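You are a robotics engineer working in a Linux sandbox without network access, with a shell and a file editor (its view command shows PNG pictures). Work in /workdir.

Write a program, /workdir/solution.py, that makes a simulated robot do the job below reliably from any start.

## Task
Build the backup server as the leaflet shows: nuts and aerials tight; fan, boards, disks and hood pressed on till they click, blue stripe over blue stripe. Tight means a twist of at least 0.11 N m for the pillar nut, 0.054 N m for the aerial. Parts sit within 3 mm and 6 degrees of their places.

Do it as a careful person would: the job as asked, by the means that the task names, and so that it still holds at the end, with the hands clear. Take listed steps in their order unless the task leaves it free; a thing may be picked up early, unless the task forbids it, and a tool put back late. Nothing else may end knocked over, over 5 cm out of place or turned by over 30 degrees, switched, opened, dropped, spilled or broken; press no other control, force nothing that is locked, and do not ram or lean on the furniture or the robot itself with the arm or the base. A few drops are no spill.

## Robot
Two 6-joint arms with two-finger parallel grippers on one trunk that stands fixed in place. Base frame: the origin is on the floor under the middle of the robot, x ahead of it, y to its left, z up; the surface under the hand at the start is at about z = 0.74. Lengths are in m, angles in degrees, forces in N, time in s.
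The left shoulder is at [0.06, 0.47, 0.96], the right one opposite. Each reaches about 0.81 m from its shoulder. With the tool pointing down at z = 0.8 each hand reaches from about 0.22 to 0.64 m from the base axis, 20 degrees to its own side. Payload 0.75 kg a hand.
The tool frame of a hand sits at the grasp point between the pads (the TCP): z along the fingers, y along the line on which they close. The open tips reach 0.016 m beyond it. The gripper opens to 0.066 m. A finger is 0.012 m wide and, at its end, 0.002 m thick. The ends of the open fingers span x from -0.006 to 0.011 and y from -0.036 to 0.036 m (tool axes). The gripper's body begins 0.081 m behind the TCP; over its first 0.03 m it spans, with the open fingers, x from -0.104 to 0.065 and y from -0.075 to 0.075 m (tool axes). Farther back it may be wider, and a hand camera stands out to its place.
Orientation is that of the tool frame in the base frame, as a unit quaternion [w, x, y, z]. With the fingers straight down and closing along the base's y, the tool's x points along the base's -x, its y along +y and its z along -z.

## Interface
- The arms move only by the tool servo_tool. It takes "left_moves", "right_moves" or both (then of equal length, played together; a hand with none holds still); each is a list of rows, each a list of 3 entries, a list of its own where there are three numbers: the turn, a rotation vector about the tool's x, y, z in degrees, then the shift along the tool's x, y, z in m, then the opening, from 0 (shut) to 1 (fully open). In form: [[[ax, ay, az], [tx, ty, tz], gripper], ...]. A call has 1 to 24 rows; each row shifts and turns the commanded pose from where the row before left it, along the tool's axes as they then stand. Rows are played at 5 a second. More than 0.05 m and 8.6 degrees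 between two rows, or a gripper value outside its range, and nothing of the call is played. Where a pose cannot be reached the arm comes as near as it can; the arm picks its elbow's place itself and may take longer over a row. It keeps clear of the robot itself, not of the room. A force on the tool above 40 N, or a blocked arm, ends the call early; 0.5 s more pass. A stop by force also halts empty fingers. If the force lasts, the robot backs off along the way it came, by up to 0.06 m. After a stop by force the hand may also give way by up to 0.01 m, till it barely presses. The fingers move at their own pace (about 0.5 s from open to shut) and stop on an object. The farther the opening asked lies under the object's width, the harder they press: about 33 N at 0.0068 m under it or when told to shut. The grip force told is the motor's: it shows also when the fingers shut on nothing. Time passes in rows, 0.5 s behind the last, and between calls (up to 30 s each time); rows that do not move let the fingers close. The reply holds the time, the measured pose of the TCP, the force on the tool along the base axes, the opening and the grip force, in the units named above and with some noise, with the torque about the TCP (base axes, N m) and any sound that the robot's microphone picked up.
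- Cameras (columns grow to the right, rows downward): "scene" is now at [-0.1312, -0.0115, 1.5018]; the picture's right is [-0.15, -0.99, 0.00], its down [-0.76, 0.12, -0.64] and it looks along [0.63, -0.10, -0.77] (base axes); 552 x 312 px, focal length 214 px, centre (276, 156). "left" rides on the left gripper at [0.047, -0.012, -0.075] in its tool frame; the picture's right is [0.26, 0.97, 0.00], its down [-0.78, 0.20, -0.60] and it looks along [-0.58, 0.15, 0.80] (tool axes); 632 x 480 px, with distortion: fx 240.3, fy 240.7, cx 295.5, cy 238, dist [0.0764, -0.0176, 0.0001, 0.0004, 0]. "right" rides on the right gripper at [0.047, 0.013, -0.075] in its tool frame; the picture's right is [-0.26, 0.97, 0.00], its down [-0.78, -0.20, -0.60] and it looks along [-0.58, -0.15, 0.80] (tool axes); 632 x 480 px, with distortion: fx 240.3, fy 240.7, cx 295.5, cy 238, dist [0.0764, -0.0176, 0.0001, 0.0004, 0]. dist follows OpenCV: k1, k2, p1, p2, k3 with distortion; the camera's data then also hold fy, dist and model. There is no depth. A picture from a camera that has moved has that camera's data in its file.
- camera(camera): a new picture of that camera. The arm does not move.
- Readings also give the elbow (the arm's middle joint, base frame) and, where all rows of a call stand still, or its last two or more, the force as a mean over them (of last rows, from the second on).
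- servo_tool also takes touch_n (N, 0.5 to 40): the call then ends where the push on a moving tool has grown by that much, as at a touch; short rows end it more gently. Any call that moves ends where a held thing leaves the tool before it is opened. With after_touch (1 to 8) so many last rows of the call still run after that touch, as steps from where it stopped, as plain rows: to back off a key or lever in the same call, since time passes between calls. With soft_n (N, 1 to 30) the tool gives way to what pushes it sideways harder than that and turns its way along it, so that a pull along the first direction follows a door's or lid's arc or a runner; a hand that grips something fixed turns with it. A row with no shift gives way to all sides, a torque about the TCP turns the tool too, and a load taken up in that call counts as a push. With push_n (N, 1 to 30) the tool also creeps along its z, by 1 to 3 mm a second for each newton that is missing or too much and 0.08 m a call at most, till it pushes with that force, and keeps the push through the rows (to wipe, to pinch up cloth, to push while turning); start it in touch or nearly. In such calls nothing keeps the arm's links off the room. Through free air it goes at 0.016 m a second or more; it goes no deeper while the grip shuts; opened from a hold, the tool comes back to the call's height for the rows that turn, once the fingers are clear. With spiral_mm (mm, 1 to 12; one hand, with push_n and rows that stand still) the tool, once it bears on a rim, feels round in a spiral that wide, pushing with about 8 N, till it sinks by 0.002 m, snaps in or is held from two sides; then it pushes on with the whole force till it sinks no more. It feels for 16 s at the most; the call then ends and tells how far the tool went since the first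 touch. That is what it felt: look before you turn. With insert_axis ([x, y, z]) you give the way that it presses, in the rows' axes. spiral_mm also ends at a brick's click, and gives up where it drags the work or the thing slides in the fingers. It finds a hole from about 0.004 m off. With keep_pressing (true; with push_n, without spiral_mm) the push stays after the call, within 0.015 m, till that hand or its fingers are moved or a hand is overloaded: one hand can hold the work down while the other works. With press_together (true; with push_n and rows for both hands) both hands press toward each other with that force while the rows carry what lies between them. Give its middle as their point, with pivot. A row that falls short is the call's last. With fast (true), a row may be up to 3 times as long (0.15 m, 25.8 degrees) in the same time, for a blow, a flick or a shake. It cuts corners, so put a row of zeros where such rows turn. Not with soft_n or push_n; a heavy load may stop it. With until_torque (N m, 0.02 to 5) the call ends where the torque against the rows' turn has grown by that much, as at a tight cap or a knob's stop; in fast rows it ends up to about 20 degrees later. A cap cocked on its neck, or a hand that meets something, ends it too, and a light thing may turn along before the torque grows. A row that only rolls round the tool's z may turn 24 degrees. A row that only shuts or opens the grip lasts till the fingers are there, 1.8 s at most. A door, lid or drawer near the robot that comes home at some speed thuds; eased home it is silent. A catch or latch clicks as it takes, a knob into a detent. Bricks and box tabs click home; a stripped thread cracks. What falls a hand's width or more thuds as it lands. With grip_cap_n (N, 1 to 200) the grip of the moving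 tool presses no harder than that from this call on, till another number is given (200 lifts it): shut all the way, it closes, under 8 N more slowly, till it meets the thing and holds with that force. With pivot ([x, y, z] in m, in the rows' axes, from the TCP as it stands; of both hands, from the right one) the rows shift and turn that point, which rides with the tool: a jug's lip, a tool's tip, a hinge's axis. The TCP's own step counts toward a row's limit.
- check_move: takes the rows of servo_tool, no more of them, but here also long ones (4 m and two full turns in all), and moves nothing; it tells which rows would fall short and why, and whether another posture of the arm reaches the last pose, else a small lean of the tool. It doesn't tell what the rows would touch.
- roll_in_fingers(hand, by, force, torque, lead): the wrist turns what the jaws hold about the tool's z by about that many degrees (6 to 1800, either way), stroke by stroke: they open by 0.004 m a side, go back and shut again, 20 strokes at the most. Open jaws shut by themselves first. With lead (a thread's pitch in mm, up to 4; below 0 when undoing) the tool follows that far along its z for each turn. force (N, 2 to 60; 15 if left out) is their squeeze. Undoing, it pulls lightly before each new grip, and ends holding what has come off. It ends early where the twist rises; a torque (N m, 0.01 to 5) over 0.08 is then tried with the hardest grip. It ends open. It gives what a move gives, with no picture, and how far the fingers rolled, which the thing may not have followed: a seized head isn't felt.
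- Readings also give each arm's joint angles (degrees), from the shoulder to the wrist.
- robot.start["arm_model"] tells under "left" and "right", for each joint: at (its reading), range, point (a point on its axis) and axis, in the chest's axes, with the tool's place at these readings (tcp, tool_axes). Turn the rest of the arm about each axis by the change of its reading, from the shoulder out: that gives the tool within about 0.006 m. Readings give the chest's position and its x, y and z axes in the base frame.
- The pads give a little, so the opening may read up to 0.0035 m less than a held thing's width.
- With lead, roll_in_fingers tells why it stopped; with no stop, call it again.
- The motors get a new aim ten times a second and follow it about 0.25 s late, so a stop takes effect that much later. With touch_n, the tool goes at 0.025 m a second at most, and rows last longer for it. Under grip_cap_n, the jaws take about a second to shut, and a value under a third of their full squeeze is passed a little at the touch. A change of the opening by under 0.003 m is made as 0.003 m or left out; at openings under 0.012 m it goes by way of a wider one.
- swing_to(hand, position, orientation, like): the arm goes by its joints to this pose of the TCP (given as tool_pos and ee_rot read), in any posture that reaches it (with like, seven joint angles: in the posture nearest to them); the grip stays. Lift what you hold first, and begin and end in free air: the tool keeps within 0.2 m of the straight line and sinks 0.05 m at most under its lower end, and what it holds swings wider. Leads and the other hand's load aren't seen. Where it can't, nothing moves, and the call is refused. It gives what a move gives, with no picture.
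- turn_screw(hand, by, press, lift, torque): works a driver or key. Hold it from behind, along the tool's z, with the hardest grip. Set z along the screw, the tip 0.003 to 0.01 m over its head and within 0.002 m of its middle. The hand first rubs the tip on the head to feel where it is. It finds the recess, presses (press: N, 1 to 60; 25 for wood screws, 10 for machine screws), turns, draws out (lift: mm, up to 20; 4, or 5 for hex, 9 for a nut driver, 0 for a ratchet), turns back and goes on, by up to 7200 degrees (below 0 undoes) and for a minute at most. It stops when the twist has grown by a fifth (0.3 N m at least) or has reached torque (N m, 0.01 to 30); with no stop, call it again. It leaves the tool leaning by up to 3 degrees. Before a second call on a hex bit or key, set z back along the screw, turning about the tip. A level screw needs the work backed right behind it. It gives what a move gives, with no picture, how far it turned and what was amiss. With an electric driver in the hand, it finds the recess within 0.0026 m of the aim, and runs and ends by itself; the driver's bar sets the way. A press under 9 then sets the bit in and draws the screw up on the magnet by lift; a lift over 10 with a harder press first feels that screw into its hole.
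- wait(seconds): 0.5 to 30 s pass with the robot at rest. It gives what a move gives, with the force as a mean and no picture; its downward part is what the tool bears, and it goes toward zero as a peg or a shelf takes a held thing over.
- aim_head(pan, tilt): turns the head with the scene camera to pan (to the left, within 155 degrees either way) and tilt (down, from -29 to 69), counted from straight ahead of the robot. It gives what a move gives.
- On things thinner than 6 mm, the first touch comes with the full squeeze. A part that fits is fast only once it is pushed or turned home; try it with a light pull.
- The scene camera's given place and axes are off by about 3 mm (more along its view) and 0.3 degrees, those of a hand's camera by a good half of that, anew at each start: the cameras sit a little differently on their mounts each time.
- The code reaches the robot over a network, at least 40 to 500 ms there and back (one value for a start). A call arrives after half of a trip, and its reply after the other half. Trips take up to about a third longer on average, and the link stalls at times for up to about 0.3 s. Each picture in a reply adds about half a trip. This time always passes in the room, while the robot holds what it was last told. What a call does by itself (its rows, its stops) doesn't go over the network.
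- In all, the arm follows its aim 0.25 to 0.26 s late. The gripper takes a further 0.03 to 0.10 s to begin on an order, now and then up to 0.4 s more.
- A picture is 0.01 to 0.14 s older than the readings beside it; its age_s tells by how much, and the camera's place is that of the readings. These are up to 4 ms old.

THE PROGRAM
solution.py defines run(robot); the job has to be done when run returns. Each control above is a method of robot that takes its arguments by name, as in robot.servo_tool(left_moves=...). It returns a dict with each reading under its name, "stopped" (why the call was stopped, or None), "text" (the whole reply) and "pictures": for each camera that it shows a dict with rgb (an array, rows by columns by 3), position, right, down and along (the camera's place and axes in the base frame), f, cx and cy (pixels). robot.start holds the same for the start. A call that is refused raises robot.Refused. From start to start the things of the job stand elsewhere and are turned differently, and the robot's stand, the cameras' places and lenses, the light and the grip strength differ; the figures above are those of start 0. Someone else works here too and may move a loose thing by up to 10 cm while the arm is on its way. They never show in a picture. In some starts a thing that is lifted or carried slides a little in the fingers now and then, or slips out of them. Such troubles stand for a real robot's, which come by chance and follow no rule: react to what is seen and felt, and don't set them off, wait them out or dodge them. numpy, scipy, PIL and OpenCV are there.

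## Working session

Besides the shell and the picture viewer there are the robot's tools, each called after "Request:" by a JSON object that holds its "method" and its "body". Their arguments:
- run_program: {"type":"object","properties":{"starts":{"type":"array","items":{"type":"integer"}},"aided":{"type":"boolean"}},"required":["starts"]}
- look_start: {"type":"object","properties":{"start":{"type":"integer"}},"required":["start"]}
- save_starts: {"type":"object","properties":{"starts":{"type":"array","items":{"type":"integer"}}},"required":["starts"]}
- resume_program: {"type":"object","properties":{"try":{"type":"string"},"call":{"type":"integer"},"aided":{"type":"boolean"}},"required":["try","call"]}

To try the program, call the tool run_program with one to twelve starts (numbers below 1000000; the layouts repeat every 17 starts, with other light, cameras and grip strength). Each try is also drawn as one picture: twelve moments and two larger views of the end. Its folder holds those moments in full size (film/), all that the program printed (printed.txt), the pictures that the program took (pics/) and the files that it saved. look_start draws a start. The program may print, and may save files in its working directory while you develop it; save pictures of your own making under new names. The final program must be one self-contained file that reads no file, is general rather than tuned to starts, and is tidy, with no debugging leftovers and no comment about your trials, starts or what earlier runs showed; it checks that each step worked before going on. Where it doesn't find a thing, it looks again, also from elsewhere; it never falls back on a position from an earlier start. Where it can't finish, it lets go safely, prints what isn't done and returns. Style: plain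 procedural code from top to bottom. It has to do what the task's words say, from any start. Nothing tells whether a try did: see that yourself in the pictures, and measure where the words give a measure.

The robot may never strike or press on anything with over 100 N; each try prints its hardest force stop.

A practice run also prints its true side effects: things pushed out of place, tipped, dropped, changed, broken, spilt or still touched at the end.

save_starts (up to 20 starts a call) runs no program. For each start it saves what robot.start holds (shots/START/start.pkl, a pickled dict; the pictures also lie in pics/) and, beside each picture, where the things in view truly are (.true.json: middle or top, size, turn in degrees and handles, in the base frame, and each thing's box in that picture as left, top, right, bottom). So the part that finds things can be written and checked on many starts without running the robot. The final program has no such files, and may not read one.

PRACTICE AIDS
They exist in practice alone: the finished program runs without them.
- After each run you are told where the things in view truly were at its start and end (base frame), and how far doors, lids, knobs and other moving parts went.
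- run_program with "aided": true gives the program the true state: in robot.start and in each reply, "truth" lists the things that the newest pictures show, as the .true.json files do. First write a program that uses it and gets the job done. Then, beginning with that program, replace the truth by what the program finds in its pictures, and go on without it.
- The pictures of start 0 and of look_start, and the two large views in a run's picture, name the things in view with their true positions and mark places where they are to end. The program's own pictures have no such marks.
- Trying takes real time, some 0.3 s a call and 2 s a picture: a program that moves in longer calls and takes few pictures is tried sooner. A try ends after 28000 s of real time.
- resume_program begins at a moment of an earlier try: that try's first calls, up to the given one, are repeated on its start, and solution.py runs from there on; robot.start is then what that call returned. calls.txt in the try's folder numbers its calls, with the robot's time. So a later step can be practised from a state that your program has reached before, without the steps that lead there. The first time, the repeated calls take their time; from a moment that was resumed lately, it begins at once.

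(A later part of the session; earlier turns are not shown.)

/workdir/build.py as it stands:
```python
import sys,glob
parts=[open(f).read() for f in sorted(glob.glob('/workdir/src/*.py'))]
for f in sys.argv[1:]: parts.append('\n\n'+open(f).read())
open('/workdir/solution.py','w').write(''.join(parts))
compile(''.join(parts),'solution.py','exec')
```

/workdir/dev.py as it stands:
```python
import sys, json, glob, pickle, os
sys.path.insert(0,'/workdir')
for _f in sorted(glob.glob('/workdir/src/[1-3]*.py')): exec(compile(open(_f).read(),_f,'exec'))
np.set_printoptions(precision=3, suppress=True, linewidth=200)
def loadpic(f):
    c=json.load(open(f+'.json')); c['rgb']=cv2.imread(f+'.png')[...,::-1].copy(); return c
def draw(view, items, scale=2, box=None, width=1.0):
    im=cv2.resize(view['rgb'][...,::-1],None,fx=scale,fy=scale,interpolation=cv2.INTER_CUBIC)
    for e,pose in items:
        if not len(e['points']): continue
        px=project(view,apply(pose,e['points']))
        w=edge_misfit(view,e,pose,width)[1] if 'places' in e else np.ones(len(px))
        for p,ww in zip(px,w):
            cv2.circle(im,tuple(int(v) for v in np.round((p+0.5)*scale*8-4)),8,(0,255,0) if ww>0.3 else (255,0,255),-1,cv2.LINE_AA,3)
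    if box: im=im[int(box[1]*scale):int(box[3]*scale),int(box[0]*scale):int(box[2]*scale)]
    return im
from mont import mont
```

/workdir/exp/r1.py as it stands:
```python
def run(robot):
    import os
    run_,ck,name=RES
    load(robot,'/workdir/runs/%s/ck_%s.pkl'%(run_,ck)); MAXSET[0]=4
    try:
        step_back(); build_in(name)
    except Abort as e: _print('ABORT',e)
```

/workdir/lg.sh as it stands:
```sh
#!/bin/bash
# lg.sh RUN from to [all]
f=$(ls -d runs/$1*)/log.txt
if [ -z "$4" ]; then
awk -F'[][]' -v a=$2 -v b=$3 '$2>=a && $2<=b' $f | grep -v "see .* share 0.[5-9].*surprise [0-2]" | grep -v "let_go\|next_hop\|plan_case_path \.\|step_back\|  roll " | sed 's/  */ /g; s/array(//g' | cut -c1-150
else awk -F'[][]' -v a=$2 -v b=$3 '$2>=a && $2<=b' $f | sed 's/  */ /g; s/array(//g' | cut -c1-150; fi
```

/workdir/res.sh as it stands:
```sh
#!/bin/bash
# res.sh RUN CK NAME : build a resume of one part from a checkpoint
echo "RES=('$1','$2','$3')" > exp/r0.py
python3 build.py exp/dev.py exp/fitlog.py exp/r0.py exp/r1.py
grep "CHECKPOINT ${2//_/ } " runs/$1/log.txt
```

```bash
cd /workdir && ./lg.sh 074_start207 323 400 | head -50; ./res.sh 072_start195 done_heat_sink "nut 1"
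```

```text
[323] pick right nut 2 [ 386 -171 745 -100 83] lean 0 w 34 at [ 0. 0. 17.]
[335] pick done 15s ('F [2.2 2.3 0.4] T [-0.04 0. -0.05] w 33.3 sq 33', [ 1.3, -0. , -0.5, 0. , -0. , -0. ]))
[337] see nut 2 True share 0.43 n 49 surprise 1.0 [-0.9 0.4 0. -0.1 0. -0. ]
[337] held nut 2 [ 1.7 0. -1.4 0. -0. -0.1] true [0.381, -0.19, 0.777] yaw 4.0 tilt 82 est-true [1. 2. 1.]
[337] put right [ 387 -25 744 -165 82]
[340] held nut 2 [ 2.2 0.1 -2.4 0. -0. -0.1] true [0.37, -0.031, 0.774] yaw -59.0 tilt 82 est-true [0. 2. 3.]
[348] put done 14s F [-0.1 0.3 -3.4] T [ 0.08 -0.05 0.01] w 41.1 sq 0
[348] pick right nut 2 [ 388 -21 746 -165 83] lean -52 w 15 at [ 0. 0. 28.]
[353] see fan True share 0.69 n 151 surprise 3.2 [-0.1 -2.3 0.6 -0.2 0. -0. ]
[357] pick done 11s ('F [-2.2 -3.1 1.6] T [-0.06 -0.06 0.04] w 14.4 sq 32', [ 0.3, 0. , -0.1, -0. , -0.1, -0. ]))
[359] held nut 2 [0.1 0.1 0. 0.1 0.2 0.1] true [0.371, -0.028, 0.775] yaw -62.0 tilt 82 est-true [-1. 4. 1.]
[359] put right [ 404 -150 740 -15 0]
[363] held nut 2 [ 0.5 0.1 0.3 0.2 -1. 0.2] true [0.402, -0.154, 0.785] yaw 136.0 tilt 1 est-true [1. 3. 1.]
[369] put done 13s F [ 1.8 3.5 -3.4] T [0.08 0. 0.05] w 24.4 sq 0
[369] pick right nut 2 [ 407 -148 740 -15 0] lean 0 w 15 at [ 0. 0. 29.]
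[379] pick done 10s ('F [ 0.3 -0.6 4.5] T [-0.05 0.03 0.09] w 14.4 sq 32', [ 0.5, 0. , -0.6, -0. , -0.1, 0. ]))
[381] held nut 2 [ 0.2 0.1 -1. 0.1 0.1 0. ] true [0.404, -0.152, 0.786] yaw 136.0 tilt 0 est-true [1. 4. 0.]
[381] line_up right [-33 44 26 120 0] 0.011800000000000001 False
[385] see nut 2 False share 0.32 n 37 surprise 1.9 [ 0.1 0.1 -0.1 -0.1 0.7 -0. ]
[385] see nut 2 True share 0.49 n 38 surprise 0.7 [ 0.4 0. -1.7 0.1 2.5 0. ]
[385] held nut 2 [-2. 0.1 0.7 0. 2.6 0. ] true [0.302, 0.054, 0.824] yaw 6.0 tilt 0 est-true [-1. 1. -1.]
[387] held nut 2 [-2.1 0. 0.9 0. 2.5 0. ] true [0.303, 0.055, 0.799] yaw 6.0 tilt 2 est-true [-1. 1. -1.]
[390] line_up done 13s [-2.1 0. 0.9 0. 2.5 0. ]
[394] push to 5.3 2N -> [-3. -1.6 6.1] [-0.1 -0. -0.1] F [-2.9 -8.4 3.5] T [ 0.1 -0.09 -0.06] w 14.4 sq 32
[395] push to 4.6 2N -> [-2.4 -2. 6. ] [-0.1 0.1 -0.1] F [3.7 6.9 7.2] T [-0.1 0.14 -0.07] w 14.4 sq 33
[171] CHECKPOINT done heat sink call 171
```

Request:
{"method": "resume_program", "body": {"try": "072_start195", "call": 171, "aided": true}}

```text
start 195: the program ran to its end; ended at 584 s after 169 calls; force stops 0; side effects: none; picture: runs/075_start195/film.png
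truly, at the start (base frame, m): server case middle [0.551, 0.131, 0.757], turned -82.0 degrees; processor middle [0.315, 0.025, 0.764], turned -83.0 degrees; heat sink middle [0.363, 0.243, 0.753], turned -78.0 degrees; pillar nut middle [0.379, -0.088, 0.747], turned -18.0 degrees; cooling fan middle [0.374, 0.162, 0.746], turned -83.0 degrees; memory module middle [0.438, 0.399, 0.769], turned -87.0 degrees; memory module middle [0.44, 0.355, 0.769], turned -87.0 degrees; wireless card middle [0.376, 0.373, 0.77], turned -87.0 degrees; hard disk middle [0.555, 0.405, 0.789], turned -87.0 degrees; hard disk middle [0.557, 0.361, 0.789], turned -87.0 degrees; server hood middle [0.54, -0.095, 0.792], turned 0.0 degrees; aerial middle [0.332, -0.111, 0.796], turned -83.0 degrees; aerial middle [0.338, -0.155, 0.796], turned -83.0 degrees; peg holder middle [0.326, -0.061, 0.751], turned -83.0 degrees; slotted holder middle [0.489, 0.379, 0.754], turned -87.0 degrees; webcam middle [0.425, 0.525, 0.749], turned -6.0 degrees
truly, at the end (base frame, m): server case middle [0.431, 0.116, 0.757], turned 26.0 degrees; heat sink middle [0.401, 0.1, 0.775], turned 26.0 degrees; pillar nut middle [0.281, 0.115, 0.747], turned -173.0 degrees; pillar nut middle [0.421, 0.062, 0.783], turned 32.0 degrees; cooling fan middle [0.463, 0.283, 0.746], turned -165.0 degrees; memory module middle [0.438, 0.399, 0.769], turned -87.0 degrees; memory module middle [0.44, 0.355, 0.769], turned -87.0 degrees; hard disk middle [0.557, 0.361, 0.789], turned -87.0 degrees; server hood middle [0.54, -0.095, 0.792], turned 0.0 degrees; aerial middle [0.332, -0.111, 0.796], turned -83.0 degrees; aerial middle [0.338, -0.155, 0.796], turned -83.0 degrees; peg holder middle [0.326, -0.061, 0.751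], turned -83.0 degrees; slotted holder middle [0.489, 0.379, 0.754], turned -87.0 degrees; leaflet middle [0.779, 0.115, 0.873], turned -88.0 degrees
truly, parts that move: brown pizza box left front ear turns from 90 (shut) to 0 (open) degrees: -0 at the start, -0 to -0 on the way, -0 at the end
```

```bash
cd /workdir && ./lg.sh 075_start195 171 250 | head -40; ./res.sh 072_start190 done_heat_sink "nut 1"
```

```text
[172] pick left nut 1 [391 -76 745 -73 81] lean -97 w 9 at [ 0. 0. 14.]
[180] pick done 8s ('F [-2.4 4.6 1.4] T [ 0.07 -0.05 -0.02] w 9.0 sq 33', [ 0.4, 0. , -0.2, 0. , -0.1, 0. ]))
[182] see nut 1 True share 0.42 n 25 surprise 1.6 [ 0.8 -0. 0.1 0. -3.3 -0. ]
[182] held nut 1 [ 1. -0. -0.4 0. -3.3 0. ] true [0.379, -0.088, 0.778] yaw -20.0 tilt 82 est-true [ 3. -2. -0.]
[182] put left [332 178 744 90 82]
[187] see nut 1 True share 0.45 n 25 surprise 0.9 [ 0. -0. -0.1 -0. -1.2 -0. ]
[187] held nut 1 [ 1.4 -0. -0.8 0. -4.5 0. ] true [0.328, 0.198, 0.776] yaw -176.0 tilt 87 est-true [ 2. -4. 1.]
[193] put done 14s F [-0.2 -0.3 -3. ] T [-0.08 -0.08 0.02] w 17.1 sq 0
[193] pick left nut 1 [332 177 746 91 83] lean -44 w 15 at [ 0. 0. 28.]
[205] pick done 13s ('F [ 2.5 -0.3 -0.3] T [-0.08 0.06 0.03] w 14.5 sq 33', [ 0.5, 0. , 0.1, -0. , 0. , -0. ]))
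[207] held nut 1 [-0.1 -0.1 1.5 -0.1 -3.1 -0.1] true [0.328, 0.195, 0.779] yaw -173.0 tilt 83 est-true [ 2. -2. 1.]
[207] put left [332 198 740 45 0]
[211] held nut 1 [-0.2 -0.1 1.8 0. -3.2 0. ] true [0.33, 0.204, 0.785] yaw -179.0 tilt 3 est-true [ 0. -4. 1.]
[218] put done 11s F [ 0.9 -3.9 -4.4] T [-0.11 0.03 -0.07] w 24.6 sq 0
[218] pick left nut 1 [333 199 740 45 0] lean 0 w 15 at [ 0. 0. 29.]
[228] pick done 7s ('F [ 1.2 -0.6 0.5] T [-0.02 -0.02 -0.02] w 14.5 sq 33', [-0.3, 0. , -0.7, -0. , -0. , 0. ]))
[230] held nut 1 [-0.2 -0.1 0.6 -0.3 0.6 0. ] true [0.331, 0.202, 0.787] yaw -178.0 tilt 0 est-true [ 1. -2. -1.]
[230] line_up left [ -33 -44 26 -105 0] 0.011800000000000001 False
[235] see nut 1 True share 0.38 n 35 surprise 1.8 [ 0.1 -0. -0. -0.1 0.7 0. ]
[235] held nut 1 [ 0.3 -0.2 0.5 -0.4 -0. 0. ] true [0.436, 0.056, 0.824] yaw 63.0 tilt 1 est-true [ 2. -3. -0.]
[237] see nut 1 True share 0.39 n 36 surprise 1.0 [ 0.1 -0. -0. -0.1 0.3 0. ]
[237] held nut 1 [ 0.6 -0.2 0.5 -0.5 -0.3 0. ] true [0.437, 0.057, 0.796] yaw 64.0 tilt 0 est-true [ 3. -3. 1.]
[238] line_up done 11s [ 0.6 -0.2 0.5 -0.5 -0.3 0. ]
[242] push to 5.3 2N -> [ 3.8 -1.9 7.2] [ 0.2 -0.4 0.1] F [ 2.6 -2.8 7.5] T [0.07 0.12 0.08] w 14.5 sq 33
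[243] push to 5.7 2N -> [ 3.9 -1.9 7.3] [ 0.1 -0.2 0.1] F [-2.2 2.4 4.6] T [0.09 0.13 0.04] w 14.5 sq 33
[249] push to 5.8 2N -> [-0.3 0. 6.8] [ 0. -0.1 0. ] F [-1.8 1.4 3.1] T [ 0.03 -0.06 0.02] w 14.5 sq 33
[250] push to 5.3 2N -> [-0.3 -0.8 4.3] [ 0.1 -0.2 0. ] F [ 0.7 -0.2 4.7] T [0.09 0.19 0.04] w 14.5 sq 33
[155] CHECKPOINT done heat sink call 155
```

```bash
cd /workdir && python3 build.py exp/dev.py exp/fitlog.py && cat allmock.sh && (nohup bash allmock.sh > allmock.out 2>&1 &)
```

```text
export OMP_NUM_THREADS=1 OPENBLAS_NUM_THREADS=1
(python3 mock.py 23 0 1 2 3 4 5 7 8 > /tmp/a.txt 2>&1 &  python3 mock.py 9 10 11 12 13 14 15 16 > /tmp/b.txt 2>&1; wait; cat /tmp/a.txt /tmp/b.txt); python3 -c "
from mont import mont
mont([f'/tmp/plan{s}.png' for s in (0,1,2,3,4,5,23,7,8,9,10,11,12,13,14,15,16)],'v/a.png',4,0.9)"
```

Request:
{"method": "run_program", "body": {"starts": [214,215,216,217,218,219,220,221,222,223,224,229], "aided": true}}

```text
start 214: the program ran to its end; ended at 2203 s after 1108 calls; force stops 0; side effects: none; picture: runs/076_start214/film.png
truly, at the start (base frame, m): server case middle [0.449, 0.006, 0.757], turned 0.0 degrees; processor middle [0.233, -0.073, 0.764], turned -80.0 degrees; heat sink middle [0.255, 0.1, 0.753], turned 95.0 degrees; pillar nut middle [0.54, -0.119, 0.747], turned 69.0 degrees; pillar nut middle [0.21, -0.209, 0.747], turned 170.0 degrees; cooling fan middle [0.24, 0.018, 0.746], turned 142.0 degrees; memory module middle [0.336, 0.235, 0.769], turned -95.0 degrees; memory module middle [0.333, 0.191, 0.769], turned -95.0 degrees; wireless card middle [0.271, 0.218, 0.77], turned -95.0 degrees; hard disk middle [0.453, 0.226, 0.789], turned -95.0 degrees; hard disk middle [0.449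, 0.182, 0.789], turned -95.0 degrees; server hood middle [0.404, -0.201, 0.792], turned 102.0 degrees; aerial middle [0.255, -0.208, 0.796], turned -80.0 degrees; aerial middle [0.263, -0.252, 0.796], turned -80.0 degrees; slotted holder middle [0.384, 0.209, 0.754], turned -95.0 degrees; webcam middle [0.325, 0.375, 0.749], turned -6.0 degrees
truly, at the end (base frame, m): server case middle [0.347, -0.006, 0.757], turned 19.0 degrees; server hood middle [0.347, -0.006, 0.802], turned 19.0 degrees; aerial middle [0.259, 0.018, 0.882], turned 50.0 degrees; aerial middle [0.401, 0.067, 0.882], turned -91.0 degrees; brown pizza box left front ear middle [0.278, 0.531, 0.741], turned to -0.0 degrees (shut 90.0, open 0.0); webcam middle [0.325, 0.375, 0.749], turned -6.0 degrees; brown pizza box inner wall middle [0.385, 0.474, 0.741], turned to -0.0 degrees (shut 90.0, open 0.0); brown pizza box wall top middle [0.385, 0.502, 0.741], turned to -0.0 degrees (shut 90.0, open 0.0); brown pizza box front wall middle [0.385, 0.531, 0.741], turned to -0.0 degrees (shut 90.0, open 0.0); brown pizza box left side middle [0.278, 0.638, 0.741], turned to -0.0 degrees (shut 90.0, open 0.0); usb hub middle [0.455, 0.38, 0.748], turned 5.0 degrees; brown pizza box middle [0.385, 0.638, 0.741], turned 0.0 degrees; brown pizza box right front ear middle [0.492, 0.531, 0.741], turned to -0.0 degrees (shut 90.0, open 0.0); brown pizza box right side middle [0.492, 0.638, 0.741], turned to -0.0 degrees (shut 90.0, open 0.0); brown pizza box left back ear middle [0.278, 0.745, 0.741], turned to 0.0 degrees (shut 90.0, open 0.0); slotted holder middle [0.383, 0.209, 0.754], turned -95.0 degrees
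truly, parts that move: brown pizza box left front ear turns from 90 (shut) to 0 (open) degrees: -0 at the start, -0 to -0 on the way, -0 at the end; brown pizza box inner wall turns from 90 (shut) to 0 (open) degrees: -0 at the start, -0 to -0 on the way, -0 at the end; brown pizza box wall top turns from 90 (shut) to 0 (open) degrees: -0 at the start, -0 to -0 on the way, -0 at the end; brown pizza box front wall turns from 90 (shut) to 0 (open) degrees: -0 at the start, -0 to -0 on the way, -0 at the end; brown pizza box left side turns from 90 (shut) to 0 (open) degrees: -0 at the start, -0 to -0 on the way, -0 at the end; brown pizza box right front ear turns from 90 (shut) to 0 (open) degrees: -0 at the start, -0 to -0 on the way, -0 at the end; brown pizza box right side turns from 90 (shut) to 0 (open) degrees: -0 at the start, -0 to -0 on the way, -0 at the end; brown pizza box left back ear turns from 90 (shut) to 0 (open) degrees: 0 at the start, 0 to 0 on the way, 0 at the end
[91] Setback with the processor: the processor is not where it was
[173] Setback with the processor: the processor is not where it was
[473] Setback with the nut 2: no grip leads the nut 2 to its seat
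[1108] The server is built.

start 215: the program ran to its end; ended at 1392 s after 797 calls; force stops 0; side effects: server nut1 on the floor; picture: runs/076_start215/film.png
truly, at the start (base frame, m): server case middle [0.526, 0.024, 0.757], turned -92.0 degrees; processor middle [0.3, -0.076, 0.764], turned -87.0 degrees; heat sink middle [0.3, 0.107, 0.753], turned -88.0 degrees; pillar nut middle [0.272, 0.22, 0.747], turned 148.0 degrees; pillar nut middle [0.237, 0.202, 0.747], turned -156.0 degrees; cooling fan middle [0.311, -0.007, 0.746], turned -86.0 degrees; memory module middle [0.401, 0.262, 0.769], turned -79.0 degrees; memory module middle [0.41, 0.219, 0.769], turned -79.0 degrees; wireless card middle [0.344, 0.228, 0.77], turned -79.0 degrees; hard disk middle [0.516, 0.285, 0.789], turned -79.0 degrees; hard disk middle [0.525, 0.241, 0.789], turned -79.0 degrees; server hood middle [0.48, -0.185, 0.792], turned -1.0 degrees; aerial middle [0.308, -0.213, 0.796], turned -87.0 degrees; aerial middle [0.31, -0.258, 0.796], turned -87.0 degrees; webcam middle [0.375, 0.425, 0.749], turned -6.0 degrees; slotted holder middle [0.454, 0.25, 0.754], turned -79.0 degrees
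truly, at the end (base frame, m): server case middle [0.376, 0.053, 0.757], turned -113.0 degrees; heat sink middle [0.389, 0.083, 0.775], turned 67.0 degrees; pillar nut middle [0.349, 0.101, 0.783], turned 76.0 degrees; cooling fan middle [0.269, 0.296, 0.746], turned -15.0 degrees; memory module middle [0.401, 0.262, 0.769], turned -79.0 degrees; memory module middle [0.41, 0.219, 0.769], turned -79.0 degrees; wireless card middle [0.344, 0.228, 0.77], turned -79.0 degrees; hard disk middle [0.516, 0.285, 0.789], turned -79.0 degrees; hard disk middle [0.525, 0.241, 0.789], turned -79.0 degrees; server hood middle [0.48, -0.185, 0.792], turned -1.0 degrees; aerial middle [0.308, -0.213, 0.796], turned -87.0 degrees; aerial middle [0.31, -0.258, 0.796], turned -87.0 degrees; webcam middle [0.375, 0.425, 0.749], turned -6.0 degrees; brown pizza box left front ear middle [0.328, 0.581, 0.741], turned to -0.0 degrees (shut 90.0, open 0.0); brown pizza box inner wall middle [0.435, 0.524, 0.741], turned to -0.0 degrees (shut 90.0, open 0.0); brown pizza box wall top middle [0.435, 0.552, 0.741], turned to -0.0 degrees (shut 90.0, open 0.0)
truly, parts that move: brown pizza box left front ear turns from 90 (shut) to 0 (open) degrees: -0 at the start, -0 to -0 on the way, -0 at the end; brown pizza box inner wall turns from 90 (shut) to 0 (open) degrees: -0 at the start, -0 to -0 on the way, -0 at the end; brown pizza box wall top turns from 90 (shut) to 0 (open) degrees: -0 at the start, -0 to -0 on the way, -0 at the end
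[136] Setback with the processor: the processor is off its seat
[354] Setback with the nut 2: the nut 2 is not where it was
[477] Setback with the nut 2: nowhere to be seen: nut 2
[566] Setback with the nut 2: nowhere to be seen: nut 2
[620] Setback with the nut 2: nowhere to be seen: nut 2
[674] Setback with the nut 2: nowhere to be seen: nut 2
[743] Setback with the nut 2: nowhere to be seen: nut 2
[797] Setback with the nut 2: nowhere to be seen: nut 2
ABORT too many setbacks

start 216: the program ran to its end; ended at 1378 s after 852 calls; force stops 0; side effects: none; picture: runs/076_start216/film.png
truly, at the start (base frame, m): server case middle [0.492, 0.134, 0.757], turned -85.0 degrees; processor middle [0.306, 0.035, 0.764], turned -86.0 degrees; heat sink middle [0.267, 0.197, 0.753], turned -176.0 degrees; pillar nut middle [0.339, 0.163, 0.747], turned 179.0 degrees; pillar nut middle [0.238, 0.071, 0.747], turned 48.0 degrees; cooling fan middle [0.363, 0.129, 0.746], turned 173.0 degrees; memory module middle [0.395, 0.339, 0.769], turned -78.0 degrees; memory module middle [0.404, 0.296, 0.769], turned -78.0 degrees; wireless card middle [0.337, 0.304, 0.77], turned -78.0 degrees; hard disk middle [0.509, 0.362, 0.789], turned -78.0 degrees; hard disk middle [0.518, 0.319, 0.789], turned -78.0 degrees; server hood middle [0.475, -0.072, 0.792], turned 6.0 degrees; aerial middle [0.316, -0.102, 0.796], turned -86.0 degrees; aerial middle [0.319, -0.146, 0.796], turned -86.0 degrees; peg holder middle [0.312, -0.052, 0.751], turned -86.0 degrees; slotted holder middle [0.448, 0.327, 0.754], turned -78.0 degrees
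truly, at the end (base frame, m): server case middle [0.442, 0.15, 0.757], turned 27.0 degrees; server hood middle [0.442, 0.15, 0.802], turned 27.0 degrees; aerial middle [0.351, 0.163, 0.882], turned 72.0 degrees; aerial middle [0.485, 0.23, 0.882], turned 77.0 degrees; webcam middle [0.375, 0.525, 0.749], turned -6.0 degrees; brown pizza box left front ear middle [0.328, 0.681, 0.741], turned to -0.0 degrees (shut 90.0, open 0.0); slotted holder middle [0.447, 0.327, 0.754], turned -78.0 degrees; brown pizza box inner wall middle [0.435, 0.624, 0.741], turned to -0.0 degrees (shut 90.0, open 0.0); usb hub middle [0.505, 0.53, 0.748], turned 5.0 degrees; brown pizza box wall top middle [0.435, 0.652, 0.741], turned to -0.0 degrees (shut 90.0, open 0.0); brown pizza box front wall middle [0.435, 0.681, 0.741], turned to -0.0 degrees (shut 90.0, open 0.0); brown pizza box left side middle [0.328, 0.788, 0.741], turned to -0.0 degrees (shut 90.0, open 0.0); brown pizza box right front ear middle [0.542, 0.681, 0.741], turned to -0.0 degrees (shut 90.0, open 0.0)
truly, parts that move: brown pizza box left front ear turns from 90 (shut) to 0 (open) degrees: -0 at the start, -0 to -0 on the way, -0 at the end; brown pizza box inner wall turns from 90 (shut) to 0 (open) degrees: -0 at the start, -0 to -0 on the way, -0 at the end; brown pizza box wall top turns from 90 (shut) to 0 (open) degrees: -0 at the start, -0 to -0 on the way, -0 at the end; brown pizza box front wall turns from 90 (shut) to 0 (open) degrees: -0 at the start, -0 to -0 on the way, -0 at the end; brown pizza box left side turns from 90 (shut) to 0 (open) degrees: -0 at the start, -0 to -0 on the way, -0 at the end; brown pizza box right front ear turns from 90 (shut) to 0 (open) degrees: -0 at the start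, -0 to -0 on the way, -0 at the end
[852] The server is built.

start 217: the program ran to its end; ended at 1523 s after 896 calls; force stops 0; side effects: none; picture: runs/076_start217/film.png
truly, at the start (base frame, m): server case middle [0.523, 0.093, 0.757], turned -89.0 degrees; processor middle [0.329, 0.008, 0.764], turned -90.0 degrees; heat sink middle [0.339, 0.149, 0.753], turned 20.0 degrees; pillar nut middle [0.417, 0.046, 0.747], turned -6.0 degrees; pillar nut middle [0.64, 0.035, 0.747], turned -137.0 degrees; cooling fan middle [0.533, 0.368, 0.746], turned -159.0 degrees; memory module middle [0.46, 0.296, 0.769], turned -90.0 degrees; memory module middle [0.459, 0.252, 0.769], turned -90.0 degrees; wireless card middle [0.396, 0.275, 0.77], turned -90.0 degrees; hard disk middle [0.577, 0.296, 0.789], turned -90.0 degrees; hard disk middle [0.576, 0.252, 0.789], turned -90.0 degrees; server hood middle [0.517, -0.133, 0.792], turned 6.0 degrees; aerial middle [0.329, -0.129, 0.796], turned -90.0 degrees; aerial middle [0.329, -0.174, 0.796], turned -90.0 degrees; slotted holder middle [0.509, 0.274, 0.754], turned -90.0 degrees; webcam middle [0.425, 0.475, 0.749], turned -6.0 degrees
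truly, at the end (base frame, m): server hood middle [0.417, 0.126, 0.802], turned 17.0 degrees; aerial middle [0.33, 0.153, 0.882], turned -132.0 degrees; aerial middle [0.473, 0.198, 0.882], turned -146.0 degrees; webcam middle [0.425, 0.475, 0.749], turned -6.0 degrees; brown pizza box left front ear middle [0.378, 0.631, 0.741], turned to -0.0 degrees (shut 90.0, open 0.0); brown pizza box inner wall middle [0.485, 0.574, 0.741], turned to -0.0 degrees (shut 90.0, open 0.0); brown pizza box front wall middle [0.485, 0.631, 0.741], turned to -0.0 degrees (shut 90.0, open 0.0); usb hub middle [0.555, 0.48, 0.748], turned 5.0 degrees; brown pizza box left side middle [0.378, 0.738, 0.741], turned to -0.0 degrees (shut 90.0, open 0.0); slotted holder middle [0.509, 0.274, 0.754], turned -90.0 degrees
truly, parts that move: brown pizza box left front ear turns from 90 (shut) to 0 (open) degrees: -0 at the start, -0 to -0 on the way, -0 at the end; brown pizza box inner wall turns from 90 (shut) to 0 (open) degrees: -0 at the start, -0 to -0 on the way, -0 at the end; brown pizza box wall top turns from 90 (shut) to 0 (open) degrees: -0 at the start, -0 to -0 on the way, -0 at the end; brown pizza box front wall turns from 90 (shut) to 0 (open) degrees: -0 at the start, -0 to -0 on the way, -0 at the end; brown pizza box left side turns from 90 (shut) to 0 (open) degrees: -0 at the start, -0 to -0 on the way, -0 at the end
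[35] Setback with the processor: the heat sink is not where it was
[896] The server is built.

start 218: the program ran to its end; ended at 1696 s after 847 calls; force stops 0; side effects: server nut0 on the floor; picture: runs/076_start218/film.png
truly, at the start (base frame, m): server case middle [0.512, 0.005, 0.757], turned -101.0 degrees; processor middle [0.339, -0.114, 0.764], turned -96.0 degrees; heat sink middle [0.393, 0.302, 0.753], turned 91.0 degrees; pillar nut middle [0.385, 0.069, 0.747], turned 178.0 degrees; pillar nut middle [0.291, 0.157, 0.747], turned 172.0 degrees; cooling fan middle [0.368, 0.031, 0.746], turned -115.0 degrees; memory module middle [0.454, 0.213, 0.769], turned -91.0 degrees; memory module middle [0.453, 0.169, 0.769], turned -91.0 degrees; wireless card middle [0.391, 0.192, 0.77], turned -91.0 degrees; hard disk middle [0.571, 0.21, 0.789], turned -91.0 degrees; hard disk middle [0.57, 0.166, 0.789], turned -91.0 degrees; server hood middle [0.495, -0.243, 0.792], turned -5.0 degrees; aerial middle [0.326, -0.25, 0.796], turned -96.0 degrees; aerial middle [0.322, -0.295, 0.796], turned -96.0 degrees; slotted holder middle [0.503, 0.19, 0.754], turned -91.0 degrees; webcam middle [0.425, 0.375, 0.749], turned -6.0 degrees
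truly, at the end (base frame, m): server case middle [0.373, 0.03, 0.757], turned -104.0 degrees; heat sink middle [0.381, 0.062, 0.775], turned -104.0 degrees; pillar nut middle [0.221, 0.206, 0.007], turned -56.0 degrees; pillar nut middle [0.338, 0.073, 0.783], turned 79.0 degrees; cooling fan middle [0.308, 0.222, 0.746], turned 90.0 degrees; wireless card middle [0.391, 0.192, 0.77], turned -91.0 degrees; hard disk middle [0.571, 0.21, 0.789], turned -91.0 degrees; hard disk middle [0.57, 0.166, 0.789], turned -91.0 degrees; server hood middle [0.495, -0.243, 0.792], turned -5.0 degrees; aerial middle [0.326, -0.25, 0.796], turned -96.0 degrees; aerial middle [0.322, -0.295, 0.796], turned -96.0 degrees; brown pizza box left front ear middle [0.378, 0.531, 0.741], turned to -0.0 degrees (shut 90.0, open 0.0); webcam middle [0.425, 0.375, 0.749], turned -6.0 degrees; brown pizza box left side middle [0.378, 0.638, 0.741], turned to -0.0 degrees (shut 90.0, open 0.0); brown pizza box inner wall middle [0.485, 0.474, 0.741], turned to -0.0 degrees (shut 90.0, open 0.0); brown pizza box wall top middle [0.485, 0.502, 0.741], turned to -0.0 degrees (shut 90.0, open 0.0)
truly, parts that move: brown pizza box left front ear turns from 90 (shut) to 0 (open) degrees: -0 at the start, -0 to -0 on the way, -0 at the end; brown pizza box inner wall turns from 90 (shut) to 0 (open) degrees: -0 at the start, -0 to -0 on the way, -0 at the end; brown pizza box left side turns from 90 (shut) to 0 (open) degrees: -0 at the start, -0 to -0 on the way, -0 at the end; brown pizza box wall top turns from 90 (shut) to 0 (open) degrees: -0 at the start, -0 to -0 on the way, -0 at the end; brown pizza box front wall turns from 90 (shut) to 0 (open) degrees: -0 at the start, -0 to -0 on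 the way, -0 at the end
[302] Setback with the nut 2: the nut 2 is not where it was
[429] Setback with the nut 2: nowhere to be seen: nut 2
[540] Setback with the nut 2: nowhere to be seen: nut 2
[612] Setback with the nut 2: nowhere to be seen: nut 2
[666] Setback with the nut 2: nowhere to be seen: nut 2
[739] Setback with the nut 2: nowhere to be seen: nut 2
[793] Setback with the nut 2: nowhere to be seen: nut 2
[847] Setback with the nut 2: nowhere to be seen: nut 2
ABORT too many setbacks

start 219: the program ran to its end; ended at 2058 s after 1027 calls; force stops 0; side effects: none; picture: runs/076_start219/film.png
truly, at the start (base frame, m): server case middle [0.539, 0.049, 0.757], turned -113.0 degrees; processor middle [0.378, -0.056, 0.764], turned -90.0 degrees; heat sink middle [0.348, 0.126, 0.753], turned -82.0 degrees; pillar nut middle [0.307, -0.177, 0.747], turned -124.0 degrees; pillar nut middle [0.339, 0.022, 0.747], turned -111.0 degrees; cooling fan middle [0.315, 0.305, 0.746], turned 151.0 degrees; memory module middle [0.455, 0.274, 0.769], turned -75.0 degrees; memory module middle [0.467, 0.232, 0.769], turned -75.0 degrees; wireless card middle [0.4, 0.237, 0.77], turned -75.0 degrees; hard disk middle [0.569, 0.304, 0.789], turned -75.0 degrees; hard disk middle [0.58, 0.261, 0.789], turned -75.0 degrees; server hood middle [0.55, -0.173, 0.792], turned -2.0 degrees; aerial middle [0.379, -0.193, 0.796], turned -90.0 degrees; aerial middle [0.38, -0.238, 0.796], turned -90.0 degrees; slotted holder middle [0.509, 0.265, 0.754], turned -75.0 degrees; peg holder middle [0.379, -0.143, 0.751], turned -90.0 degrees
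truly, at the end (base frame, m): server case middle [0.353, 0.061, 0.757], turned -2.0 degrees; server hood middle [0.353, 0.061, 0.802], turned -2.0 degrees; aerial middle [0.28, 0.115, 0.882], turned -1.0 degrees; aerial middle [0.43, 0.111, 0.882], turned 170.0 degrees; webcam middle [0.425, 0.425, 0.749], turned -6.0 degrees; brown pizza box left front ear middle [0.378, 0.581, 0.741], turned to -0.0 degrees (shut 90.0, open 0.0); brown pizza box inner wall middle [0.485, 0.524, 0.741], turned to -0.0 degrees (shut 90.0, open 0.0); brown pizza box wall top middle [0.485, 0.552, 0.741], turned to -0.0 degrees (shut 90.0, open 0.0); brown pizza box front wall middle [0.485, 0.581, 0.741], turned to -0.0 degrees (shut 90.0, open 0.0); brown pizza box left side middle [0.378, 0.688, 0.741], turned to -0.0 degrees (shut 90.0, open 0.0); usb hub middle [0.555, 0.43, 0.748], turned 5.0 degrees; slotted holder middle [0.509, 0.265, 0.754], turned -75.0 degrees; brown pizza box middle [0.485, 0.688, 0.741], turned 0.0 degrees; brown pizza box right front ear middle [0.592, 0.581, 0.741], turned to -0.0 degrees (shut 90.0, open 0.0); peg holder middle [0.378, -0.145, 0.751], turned -90.0 degrees
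truly, parts that move: brown pizza box left front ear turns from 90 (shut) to 0 (open) degrees: -0 at the start, -0 to -0 on the way, -0 at the end; brown pizza box inner wall turns from 90 (shut) to 0 (open) degrees: -0 at the start, -0 to -0 on the way, -0 at the end; brown pizza box wall top turns from 90 (shut) to 0 (open) degrees: -0 at the start, -0 to -0 on the way, -0 at the end; brown pizza box front wall turns from 90 (shut) to 0 (open) degrees: -0 at the start, -0 to -0 on the way, -0 at the end; brown pizza box left side turns from 90 (shut) to 0 (open) degrees: -0 at the start, -0 to -0 on the way, -0 at the end; brown pizza box right front ear turns from 90 (shut) to 0 (open) degrees: -0 at the start, -0 to -0 on the way, -0 at the end
[69] Setback with the processor: the nut 2 is not where it was
[1027] The server is built.

start 220: the program ran to its end; ended at 1443 s after 796 calls; force stops 0; side effects: none; picture: runs/076_start220/film.png
truly, at the start (base frame, m): server case middle [0.478, 0.073, 0.757], turned -81.0 degrees; processor middle [0.304, 0.021, 0.764], turned -90.0 degrees; heat sink middle [0.317, 0.16, 0.753], turned -90.0 degrees; pillar nut middle [0.232, 0.072, 0.747], turned 163.0 degrees; pillar nut middle [0.236, 0.128, 0.747], turned -118.0 degrees; cooling fan middle [0.301, 0.368, 0.746], turned -30.0 degrees; memory module middle [0.389, 0.283, 0.769], turned -89.0 degrees; memory module middle [0.389, 0.239, 0.769], turned -89.0 degrees; wireless card middle [0.326, 0.26, 0.77], turned -89.0 degrees; hard disk middle [0.506, 0.284, 0.789], turned -89.0 degrees; hard disk middle [0.506, 0.24, 0.789], turned -89.0 degrees; server hood middle [0.462, -0.14, 0.792], turned 1.0 degrees; aerial middle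 [0.304, -0.116, 0.796], turned -90.0 degrees; aerial middle [0.305, -0.161, 0.796], turned -90.0 degrees; peg holder middle [0.304, -0.066, 0.751], turned -90.0 degrees; slotted holder middle [0.438, 0.261, 0.754], turned -89.0 degrees
truly, at the end (base frame, m): server case middle [0.416, 0.093, 0.757], turned 9.0 degrees; server hood middle [0.416, 0.093, 0.802], turned 9.0 degrees; aerial middle [0.334, 0.132, 0.882], turned 70.0 degrees; aerial middle [0.482, 0.156, 0.882], turned 11.0 degrees; webcam middle [0.375, 0.475, 0.749], turned -6.0 degrees; brown pizza box left front ear middle [0.328, 0.631, 0.741], turned to -0.0 degrees (shut 90.0, open 0.0); brown pizza box inner wall middle [0.435, 0.574, 0.741], turned to -0.0 degrees (shut 90.0, open 0.0); brown pizza box wall top middle [0.435, 0.602, 0.741], turned to -0.0 degrees (shut 90.0, open 0.0); usb hub middle [0.505, 0.48, 0.748], turned 5.0 degrees; brown pizza box front wall middle [0.435, 0.631, 0.741], turned to -0.0 degrees (shut 90.0, open 0.0); slotted holder middle [0.438, 0.262, 0.754], turned -89.0 degrees; brown pizza box left side middle [0.328, 0.738, 0.741], turned to -0.0 degrees (shut 90.0, open 0.0); brown pizza box right front ear middle [0.542, 0.631, 0.741], turned to -0.0 degrees (shut 90.0, open 0.0); brown pizza box middle [0.435, 0.738, 0.741], turned 0.0 degrees
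truly, parts that move: brown pizza box left front ear turns from 90 (shut) to 0 (open) degrees: -0 at the start, -0 to -0 on the way, -0 at the end; brown pizza box inner wall turns from 90 (shut) to 0 (open) degrees: -0 at the start, -0 to -0 on the way, -0 at the end; brown pizza box wall top turns from 90 (shut) to 0 (open) degrees: -0 at the start, -0 to -0 on the way, -0 at the end; brown pizza box front wall turns from 90 (shut) to 0 (open) degrees: -0 at the start, -0 to -0 on the way, -0 at the end; brown pizza box left side turns from 90 (shut) to 0 (open) degrees: -0 at the start, -0 to -0 on the way, -0 at the end; brown pizza box right front ear turns from 90 (shut) to 0 (open) degrees: -0 at the start, -0 to -0 on the way, -0 at the end
[796] The server is built.

start 221: the program ran to its end; ended at 1588 s after 914 calls; force stops 0; side effects: none; picture: runs/076_start221/film.png
truly, at the start (base frame, m): server case middle [0.513, -0.009, 0.757], turned -96.0 degrees; processor middle [0.313, -0.097, 0.764], turned -91.0 degrees; heat sink middle [0.309, 0.056, 0.753], turned -94.0 degrees; pillar nut middle [0.382, -0.076, 0.747], turned 24.0 degrees; pillar nut middle [0.234, -0.302, 0.747], turned -164.0 degrees; cooling fan middle [0.331, -0.011, 0.746], turned -92.0 degrees; memory module middle [0.359, 0.197, 0.769], turned -85.0 degrees; memory module middle [0.363, 0.153, 0.769], turned -85.0 degrees; wireless card middle [0.298, 0.17, 0.77], turned -85.0 degrees; hard disk middle [0.476, 0.206, 0.789], turned -85.0 degrees; hard disk middle [0.479, 0.162, 0.789], turned -85.0 degrees; server hood middle [0.461, -0.218, 0.792], turned -2.0 degrees; aerial middle [0.312, -0.234, 0.796], turned -91.0 degrees; aerial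 middle [0.311, -0.279, 0.796], turned -91.0 degrees; slotted holder middle [0.41, 0.179, 0.754], turned -85.0 degrees; peg holder middle [0.312, -0.184, 0.751], turned -91.0 degrees
truly, at the end (base frame, m): server case middle [0.31, 0.028, 0.757], turned 175.0 degrees; heat sink middle [0.342, 0.025, 0.775], turned -5.0 degrees; pillar nut middle [0.347, 0.068, 0.783], turned -123.0 degrees; wireless card middle [0.383, 0.076, 0.769], turned 175.0 degrees; hard disk middle [0.265, 0.032, 0.787], turned 175.0 degrees; hard disk middle [0.234, 0.035, 0.787], turned 175.0 degrees; server hood middle [0.31, 0.028, 0.802], turned 174.0 degrees; aerial middle [0.38, -0.032, 0.882], turned 25.0 degrees; aerial middle [0.231, -0.017, 0.882], turned 40.0 degrees; brown pizza box left front ear middle [0.328, 0.531, 0.741], turned to -0.0 degrees (shut 90.0, open 0.0); webcam middle [0.375, 0.375, 0.749], turned -6.0 degrees; brown pizza box inner wall middle [0.435, 0.474, 0.741], turned to -0.0 degrees (shut 90.0, open 0.0); brown pizza box wall top middle [0.435, 0.502, 0.741], turned to -0.0 degrees (shut 90.0, open 0.0); brown pizza box front wall middle [0.435, 0.531, 0.741], turned to -0.0 degrees (shut 90.0, open 0.0); brown pizza box left side middle [0.328, 0.638, 0.741], turned to -0.0 degrees (shut 90.0, open 0.0); brown pizza box middle [0.435, 0.638, 0.741], turned 0.0 degrees
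truly, parts that move: brown pizza box left front ear turns from 90 (shut) to 0 (open) degrees: -0 at the start, -0 to -0 on the way, -0 at the end; brown pizza box inner wall turns from 90 (shut) to 0 (open) degrees: -0 at the start, -0 to -0 on the way, -0 at the end; brown pizza box wall top turns from 90 (shut) to 0 (open) degrees: -0 at the start, -0 to -0 on the way, -0 at the end; brown pizza box front wall turns from 90 (shut) to 0 (open) degrees: -0 at the start, -0 to -0 on the way, -0 at the end; brown pizza box left side turns from 90 (shut) to 0 (open) degrees: -0 at the start, -0 to -0 on the way, -0 at the end
[500] Setback with the fan: the fan has slid between the pads
[697] Setback with the hood: the hood is not where it was
[914] The server is built.

start 222: the program ran to its end; ended at 1538 s after 944 calls; force stops 0; side effects: none; picture: runs/076_start222/film.png
truly, at the start (base frame, m): server case middle [0.557, -0.017, 0.757], turned -83.0 degrees; processor middle [0.338, -0.078, 0.764], turned -98.0 degrees; heat sink middle [0.387, 0.008, 0.753], turned -95.0 degrees; pillar nut middle [0.323, -0.147, 0.761], turned 60.0 degrees; pillar nut middle [0.353, -0.249, 0.747], turned -175.0 degrees; cooling fan middle [0.372, 0.125, 0.746], turned -19.0 degrees; memory module middle [0.462, 0.257, 0.769], turned -95.0 degrees; memory module middle [0.458, 0.213, 0.769], turned -95.0 degrees; wireless card middle [0.397, 0.24, 0.77], turned -95.0 degrees; hard disk middle [0.578, 0.247, 0.789], turned -95.0 degrees; hard disk middle [0.575, 0.203, 0.789], turned -95.0 degrees; server hood middle [0.524, -0.247, 0.792], turned 2.0 degrees; aerial middle [0.319, -0.214, 0.796], turned -98.0 degrees; aerial middle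 [0.312, -0.258, 0.796], turned -98.0 degrees; peg holder middle [0.326, -0.164, 0.751], turned -98.0 degrees; slotted holder middle [0.509, 0.231, 0.754], turned -95.0 degrees
truly, at the end (base frame, m): server case middle [0.346, 0.07, 0.757], turned -106.0 degrees; server hood middle [0.346, 0.07, 0.802], turned -106.0 degrees; aerial middle [0.417, 0.127, 0.882], turned -15.0 degrees; aerial middle [0.375, -0.017, 0.882], turned 21.0 degrees; brown pizza box left front ear middle [0.378, 0.531, 0.741], turned to -0.0 degrees (shut 90.0, open 0.0); webcam middle [0.425, 0.375, 0.749], turned -6.0 degrees; brown pizza box left side middle [0.378, 0.638, 0.741], turned to -0.0 degrees (shut 90.0, open 0.0); brown pizza box inner wall middle [0.485, 0.474, 0.741], turned to -0.0 degrees (shut 90.0, open 0.0); brown pizza box wall top middle [0.485, 0.502, 0.741], turned to -0.0 degrees (shut 90.0, open 0.0); brown pizza box front wall middle [0.485, 0.531, 0.741], turned to -0.0 degrees (shut 90.0, open 0.0); brown pizza box middle [0.485, 0.638, 0.741], turned 0.0 degrees; usb hub middle [0.555, 0.38, 0.748], turned 5.0 degrees; brown pizza box left back ear middle [0.378, 0.745, 0.741], turned to 0.0 degrees (shut 90.0, open 0.0); peg holder middle [0.324, -0.166, 0.751], turned -99.0 degrees; brown pizza box right front ear middle [0.592, 0.531, 0.741], turned to -0.0 degrees (shut 90.0, open 0.0); slotted holder middle [0.509, 0.231, 0.754], turned -95.0 degrees
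truly, parts that move: brown pizza box left front ear turns from 90 (shut) to 0 (open) degrees: -0 at the start, -0 to -0 on the way, -0 at the end; brown pizza box left side turns from 90 (shut) to 0 (open) degrees: -0 at the start, -0 to -0 on the way, -0 at the end; brown pizza box inner wall turns from 90 (shut) to 0 (open) degrees: -0 at the start, -0 to -0 on the way, -0 at the end; brown pizza box wall top turns from 90 (shut) to 0 (open) degrees: -0 at the start, -0 to -0 on the way, -0 at the end; brown pizza box front wall turns from 90 (shut) to 0 (open) degrees: -0 at the start, -0 to -0 on the way, -0 at the end; brown pizza box left back ear turns from 90 (shut) to 0 (open) degrees: 0 at the start, 0 to 0 on the way, 0 at the end; brown pizza box right front ear turns from 90 (shut) to 0 (open) degrees: -0 at the start, -0 to -0 on the way, -0 at the end
[182] Setback with the heat sink: the heat sink is not where it was
[529] Setback with the fan: the fan is not where it was
[944] The server is built.

start 223: the program ran to its end; ended at 1750 s after 906 calls; force stops 0; side effects: none; picture: runs/076_start223/film.png
truly, at the start (base frame, m): server case middle [0.599, 0.05, 0.757], turned 0.0 degrees; processor middle [0.357, -0.026, 0.764], turned -88.0 degrees; heat sink middle [0.442, 0.122, 0.753], turned -6.0 degrees; pillar nut middle [0.567, 0.16, 0.747], turned 75.0 degrees; pillar nut middle [0.338, 0.152, 0.747], turned -118.0 degrees; cooling fan middle [0.365, 0.057, 0.746], turned 8.0 degrees; memory module middle [0.487, 0.291, 0.769], turned -84.0 degrees; memory module middle [0.492, 0.247, 0.769], turned -84.0 degrees; wireless card middle [0.427, 0.263, 0.77], turned -84.0 degrees; hard disk middle [0.604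, 0.302, 0.789], turned -84.0 degrees; hard disk middle [0.608, 0.258, 0.789], turned -84.0 degrees; server hood middle [0.569, -0.158, 0.792], turned -23.0 degrees; aerial middle [0.361, -0.163, 0.796], turned -88.0 degrees; aerial middle [0.363, -0.208, 0.796], turned -88.0 degrees; slotted holder middle [0.539, 0.274, 0.754], turned -84.0 degrees; peg holder middle [0.36, -0.113, 0.751], turned -88.0 degrees
truly, at the end (base frame, m): server case middle [0.51, -0.117, 0.757], turned 115.0 degrees; server hood middle [0.51, -0.117, 0.802], turned 115.0 degrees; aerial middle [0.494, -0.206, 0.882], turned 83.0 degrees; aerial middle [0.432, -0.07, 0.882], turned 20.0 degrees; brown pizza box left front ear middle [0.428, 0.581, 0.741], turned to -0.0 degrees (shut 90.0, open 0.0); webcam middle [0.475, 0.425, 0.749], turned -6.0 degrees; brown pizza box inner wall middle [0.535, 0.524, 0.741], turned to -0.0 degrees (shut 90.0, open 0.0); brown pizza box left side middle [0.428, 0.688, 0.741], turned to -0.0 degrees (shut 90.0, open 0.0); brown pizza box wall top middle [0.535, 0.552, 0.741], turned to -0.0 degrees (shut 90.0, open 0.0); brown pizza box front wall middle [0.535, 0.581, 0.741], turned to -0.0 degrees (shut 90.0, open 0.0); slotted holder middle [0.539, 0.274, 0.754], turned -84.0 degrees; usb hub middle [0.605, 0.43, 0.748], turned 5.0 degrees
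truly, parts that move: brown pizza box left front ear turns from 90 (shut) to 0 (open) degrees: -0 at the start, -0 to -0 on the way, -0 at the end; brown pizza box inner wall turns from 90 (shut) to 0 (open) degrees: -0 at the start, -0 to -0 on the way, -0 at the end; brown pizza box left side turns from 90 (shut) to 0 (open) degrees: -0 at the start, -0 to -0 on the way, -0 at the end; brown pizza box wall top turns from 90 (shut) to 0 (open) degrees: -0 at the start, -0 to -0 on the way, -0 at the end; brown pizza box front wall turns from 90 (shut) to 0 (open) degrees: -0 at the start, -0 to -0 on the way, -0 at the end
[906] The server is built.

start 224: the program ran to its end; ended at 1548 s after 906 calls; force stops 0; side effects: none; picture: runs/076_start224/film.png
truly, at the start (base frame, m): server case middle [0.547, 0.045, 0.757], turned -92.0 degrees; processor middle [0.318, -0.053, 0.764], turned -82.0 degrees; heat sink middle [0.342, 0.106, 0.753], turned -90.0 degrees; pillar nut middle [0.394, 0.161, 0.747], turned -158.0 degrees; pillar nut middle [0.382, -0.191, 0.747], turned 4.0 degrees; cooling fan middle [0.413, -0.054, 0.746], turned -97.0 degrees; memory module middle [0.43, 0.277, 0.769], turned -95.0 degrees; memory module middle [0.426, 0.233, 0.769], turned -95.0 degrees; wireless card middle [0.366, 0.261, 0.77], turned -95.0 degrees; hard disk middle [0.547, 0.267, 0.789], turned -95.0 degrees; hard disk middle [0.543, 0.223, 0.789], turned -95.0 degrees; server hood middle [0.544, -0.185, 0.792], turned -5.0 degrees; aerial middle [0.338, -0.189, 0.796], turned -82.0 degrees; aerial middle [0.344, -0.234, 0.796], turned -82.0 degrees; webcam middle [0.425, 0.425, 0.749], turned -6.0 degrees; peg holder middle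 [0.331, -0.14, 0.751], turned -82.0 degrees
truly, at the end (base frame, m): server case middle [0.34, 0.111, 0.757], turned 86.0 degrees; server hood middle [0.34, 0.111, 0.802], turned 86.0 degrees; aerial middle [0.283, 0.04, 0.882], turned 42.0 degrees; aerial middle [0.292, 0.189, 0.882], turned 180.0 degrees; webcam middle [0.425, 0.425, 0.749], turned -6.0 degrees; brown pizza box left front ear middle [0.378, 0.581, 0.741], turned to -0.0 degrees (shut 90.0, open 0.0); brown pizza box inner wall middle [0.485, 0.524, 0.741], turned to -0.0 degrees (shut 90.0, open 0.0); brown pizza box front wall middle [0.485, 0.581, 0.741], turned to -0.0 degrees (shut 90.0, open 0.0); brown pizza box left side middle [0.378, 0.688, 0.741], turned to -0.0 degrees (shut 90.0, open 0.0); usb hub middle [0.555, 0.43, 0.748], turned 5.0 degrees; slotted holder middle [0.478, 0.251, 0.754], turned -95.0 degrees; brown pizza box middle [0.485, 0.688, 0.741], turned 0.0 degrees; peg holder middle [0.33, -0.14, 0.751], turned -82.0 degrees; brown pizza box right front ear middle [0.592, 0.581, 0.741], turned to -0.0 degrees (shut 90.0, open 0.0)
truly, parts that move: brown pizza box left front ear turns from 90 (shut) to 0 (open) degrees: -0 at the start, -0 to -0 on the way, -0 at the end; brown pizza box inner wall turns from 90 (shut) to 0 (open) degrees: -0 at the start, -0 to -0 on the way, -0 at the end; brown pizza box front wall turns from 90 (shut) to 0 (open) degrees: -0 at the start, -0 to -0 on the way, -0 at the end; brown pizza box left side turns from 90 (shut) to 0 (open) degrees: -0 at the start, -0 to -0 on the way, -0 at the end; brown pizza box wall top turns from 90 (shut) to 0 (open) degrees: -0 at the start, -0 to -0 on the way, -0 at the end; brown pizza box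 right front ear turns from 90 (shut) to 0 (open) degrees: -0 at the start, -0 to -0 on the way, -0 at the end
[906] The server is built.

start 229: the program ran to its end; ended at 1836 s after 902 calls; force stops 0; side effects: none; picture: runs/076_start229/film.png
truly, at the start (base frame, m): server case middle [0.551, 0.131, 0.757], turned -82.0 degrees; processor middle [0.315, 0.025, 0.764], turned -83.0 degrees; heat sink middle [0.363, 0.244, 0.753], turned -78.0 degrees; pillar nut middle [0.379, -0.088, 0.747], turned -18.0 degrees; cooling fan middle [0.374, 0.163, 0.746], turned -83.0 degrees; memory module middle [0.438, 0.399, 0.769], turned -87.0 degrees; memory module middle [0.44, 0.355, 0.769], turned -87.0 degrees; wireless card middle [0.376, 0.373, 0.77], turned -87.0 degrees; hard disk middle [0.555, 0.405, 0.789], turned -87.0 degrees; hard disk middle [0.557, 0.361, 0.789], turned -87.0 degrees; server hood middle [0.54, -0.095, 0.792], turned 0.0 degrees; aerial middle [0.332, -0.11, 0.796], turned -83.0 degrees; aerial middle [0.338, -0.155, 0.796], turned -83.0 degrees; peg holder middle [0.326, -0.061, 0.751], turned -83.0 degrees; webcam middle [0.425, 0.525, 0.749], turned -6.0 degrees; slotted holder middle [0.489, 0.379, 0.754], turned -87.0 degrees
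truly, at the end (base frame, m): server hood middle [0.43, 0.12, 0.802], turned 22.0 degrees; aerial middle [0.341, 0.14, 0.882], turned -68.0 degrees; aerial middle [0.48, 0.196, 0.882], turned -83.0 degrees; webcam middle [0.425, 0.525, 0.749], turned -6.0 degrees; slotted holder middle [0.488, 0.379, 0.754], turned -87.0 degrees; brown pizza box left front ear middle [0.378, 0.681, 0.741], turned to -0.0 degrees (shut 90.0, open 0.0); brown pizza box inner wall middle [0.485, 0.624, 0.741], turned to -0.0 degrees (shut 90.0, open 0.0); usb hub middle [0.555, 0.53, 0.748], turned 5.0 degrees; brown pizza box wall top middle [0.485, 0.652, 0.741], turned to -0.0 degrees (shut 90.0, open 0.0); brown pizza box front wall middle [0.485, 0.681, 0.741], turned to -0.0 degrees (shut 90.0, open 0.0)
truly, parts that move: brown pizza box inner wall turns from 90 (shut) to 0 (open) degrees: -0 at the start, -0 to -0 on the way, -0 at the end; brown pizza box left front ear turns from 90 (shut) to 0 (open) degrees: -0 at the start, -0 to -0 on the way, -0 at the end; brown pizza box wall top turns from 90 (shut) to 0 (open) degrees: -0 at the start, -0 to -0 on the way, -0 at the end; brown pizza box front wall turns from 90 (shut) to 0 (open) degrees: -0 at the start, -0 to -0 on the way, -0 at the end
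[902] The server is built.
```

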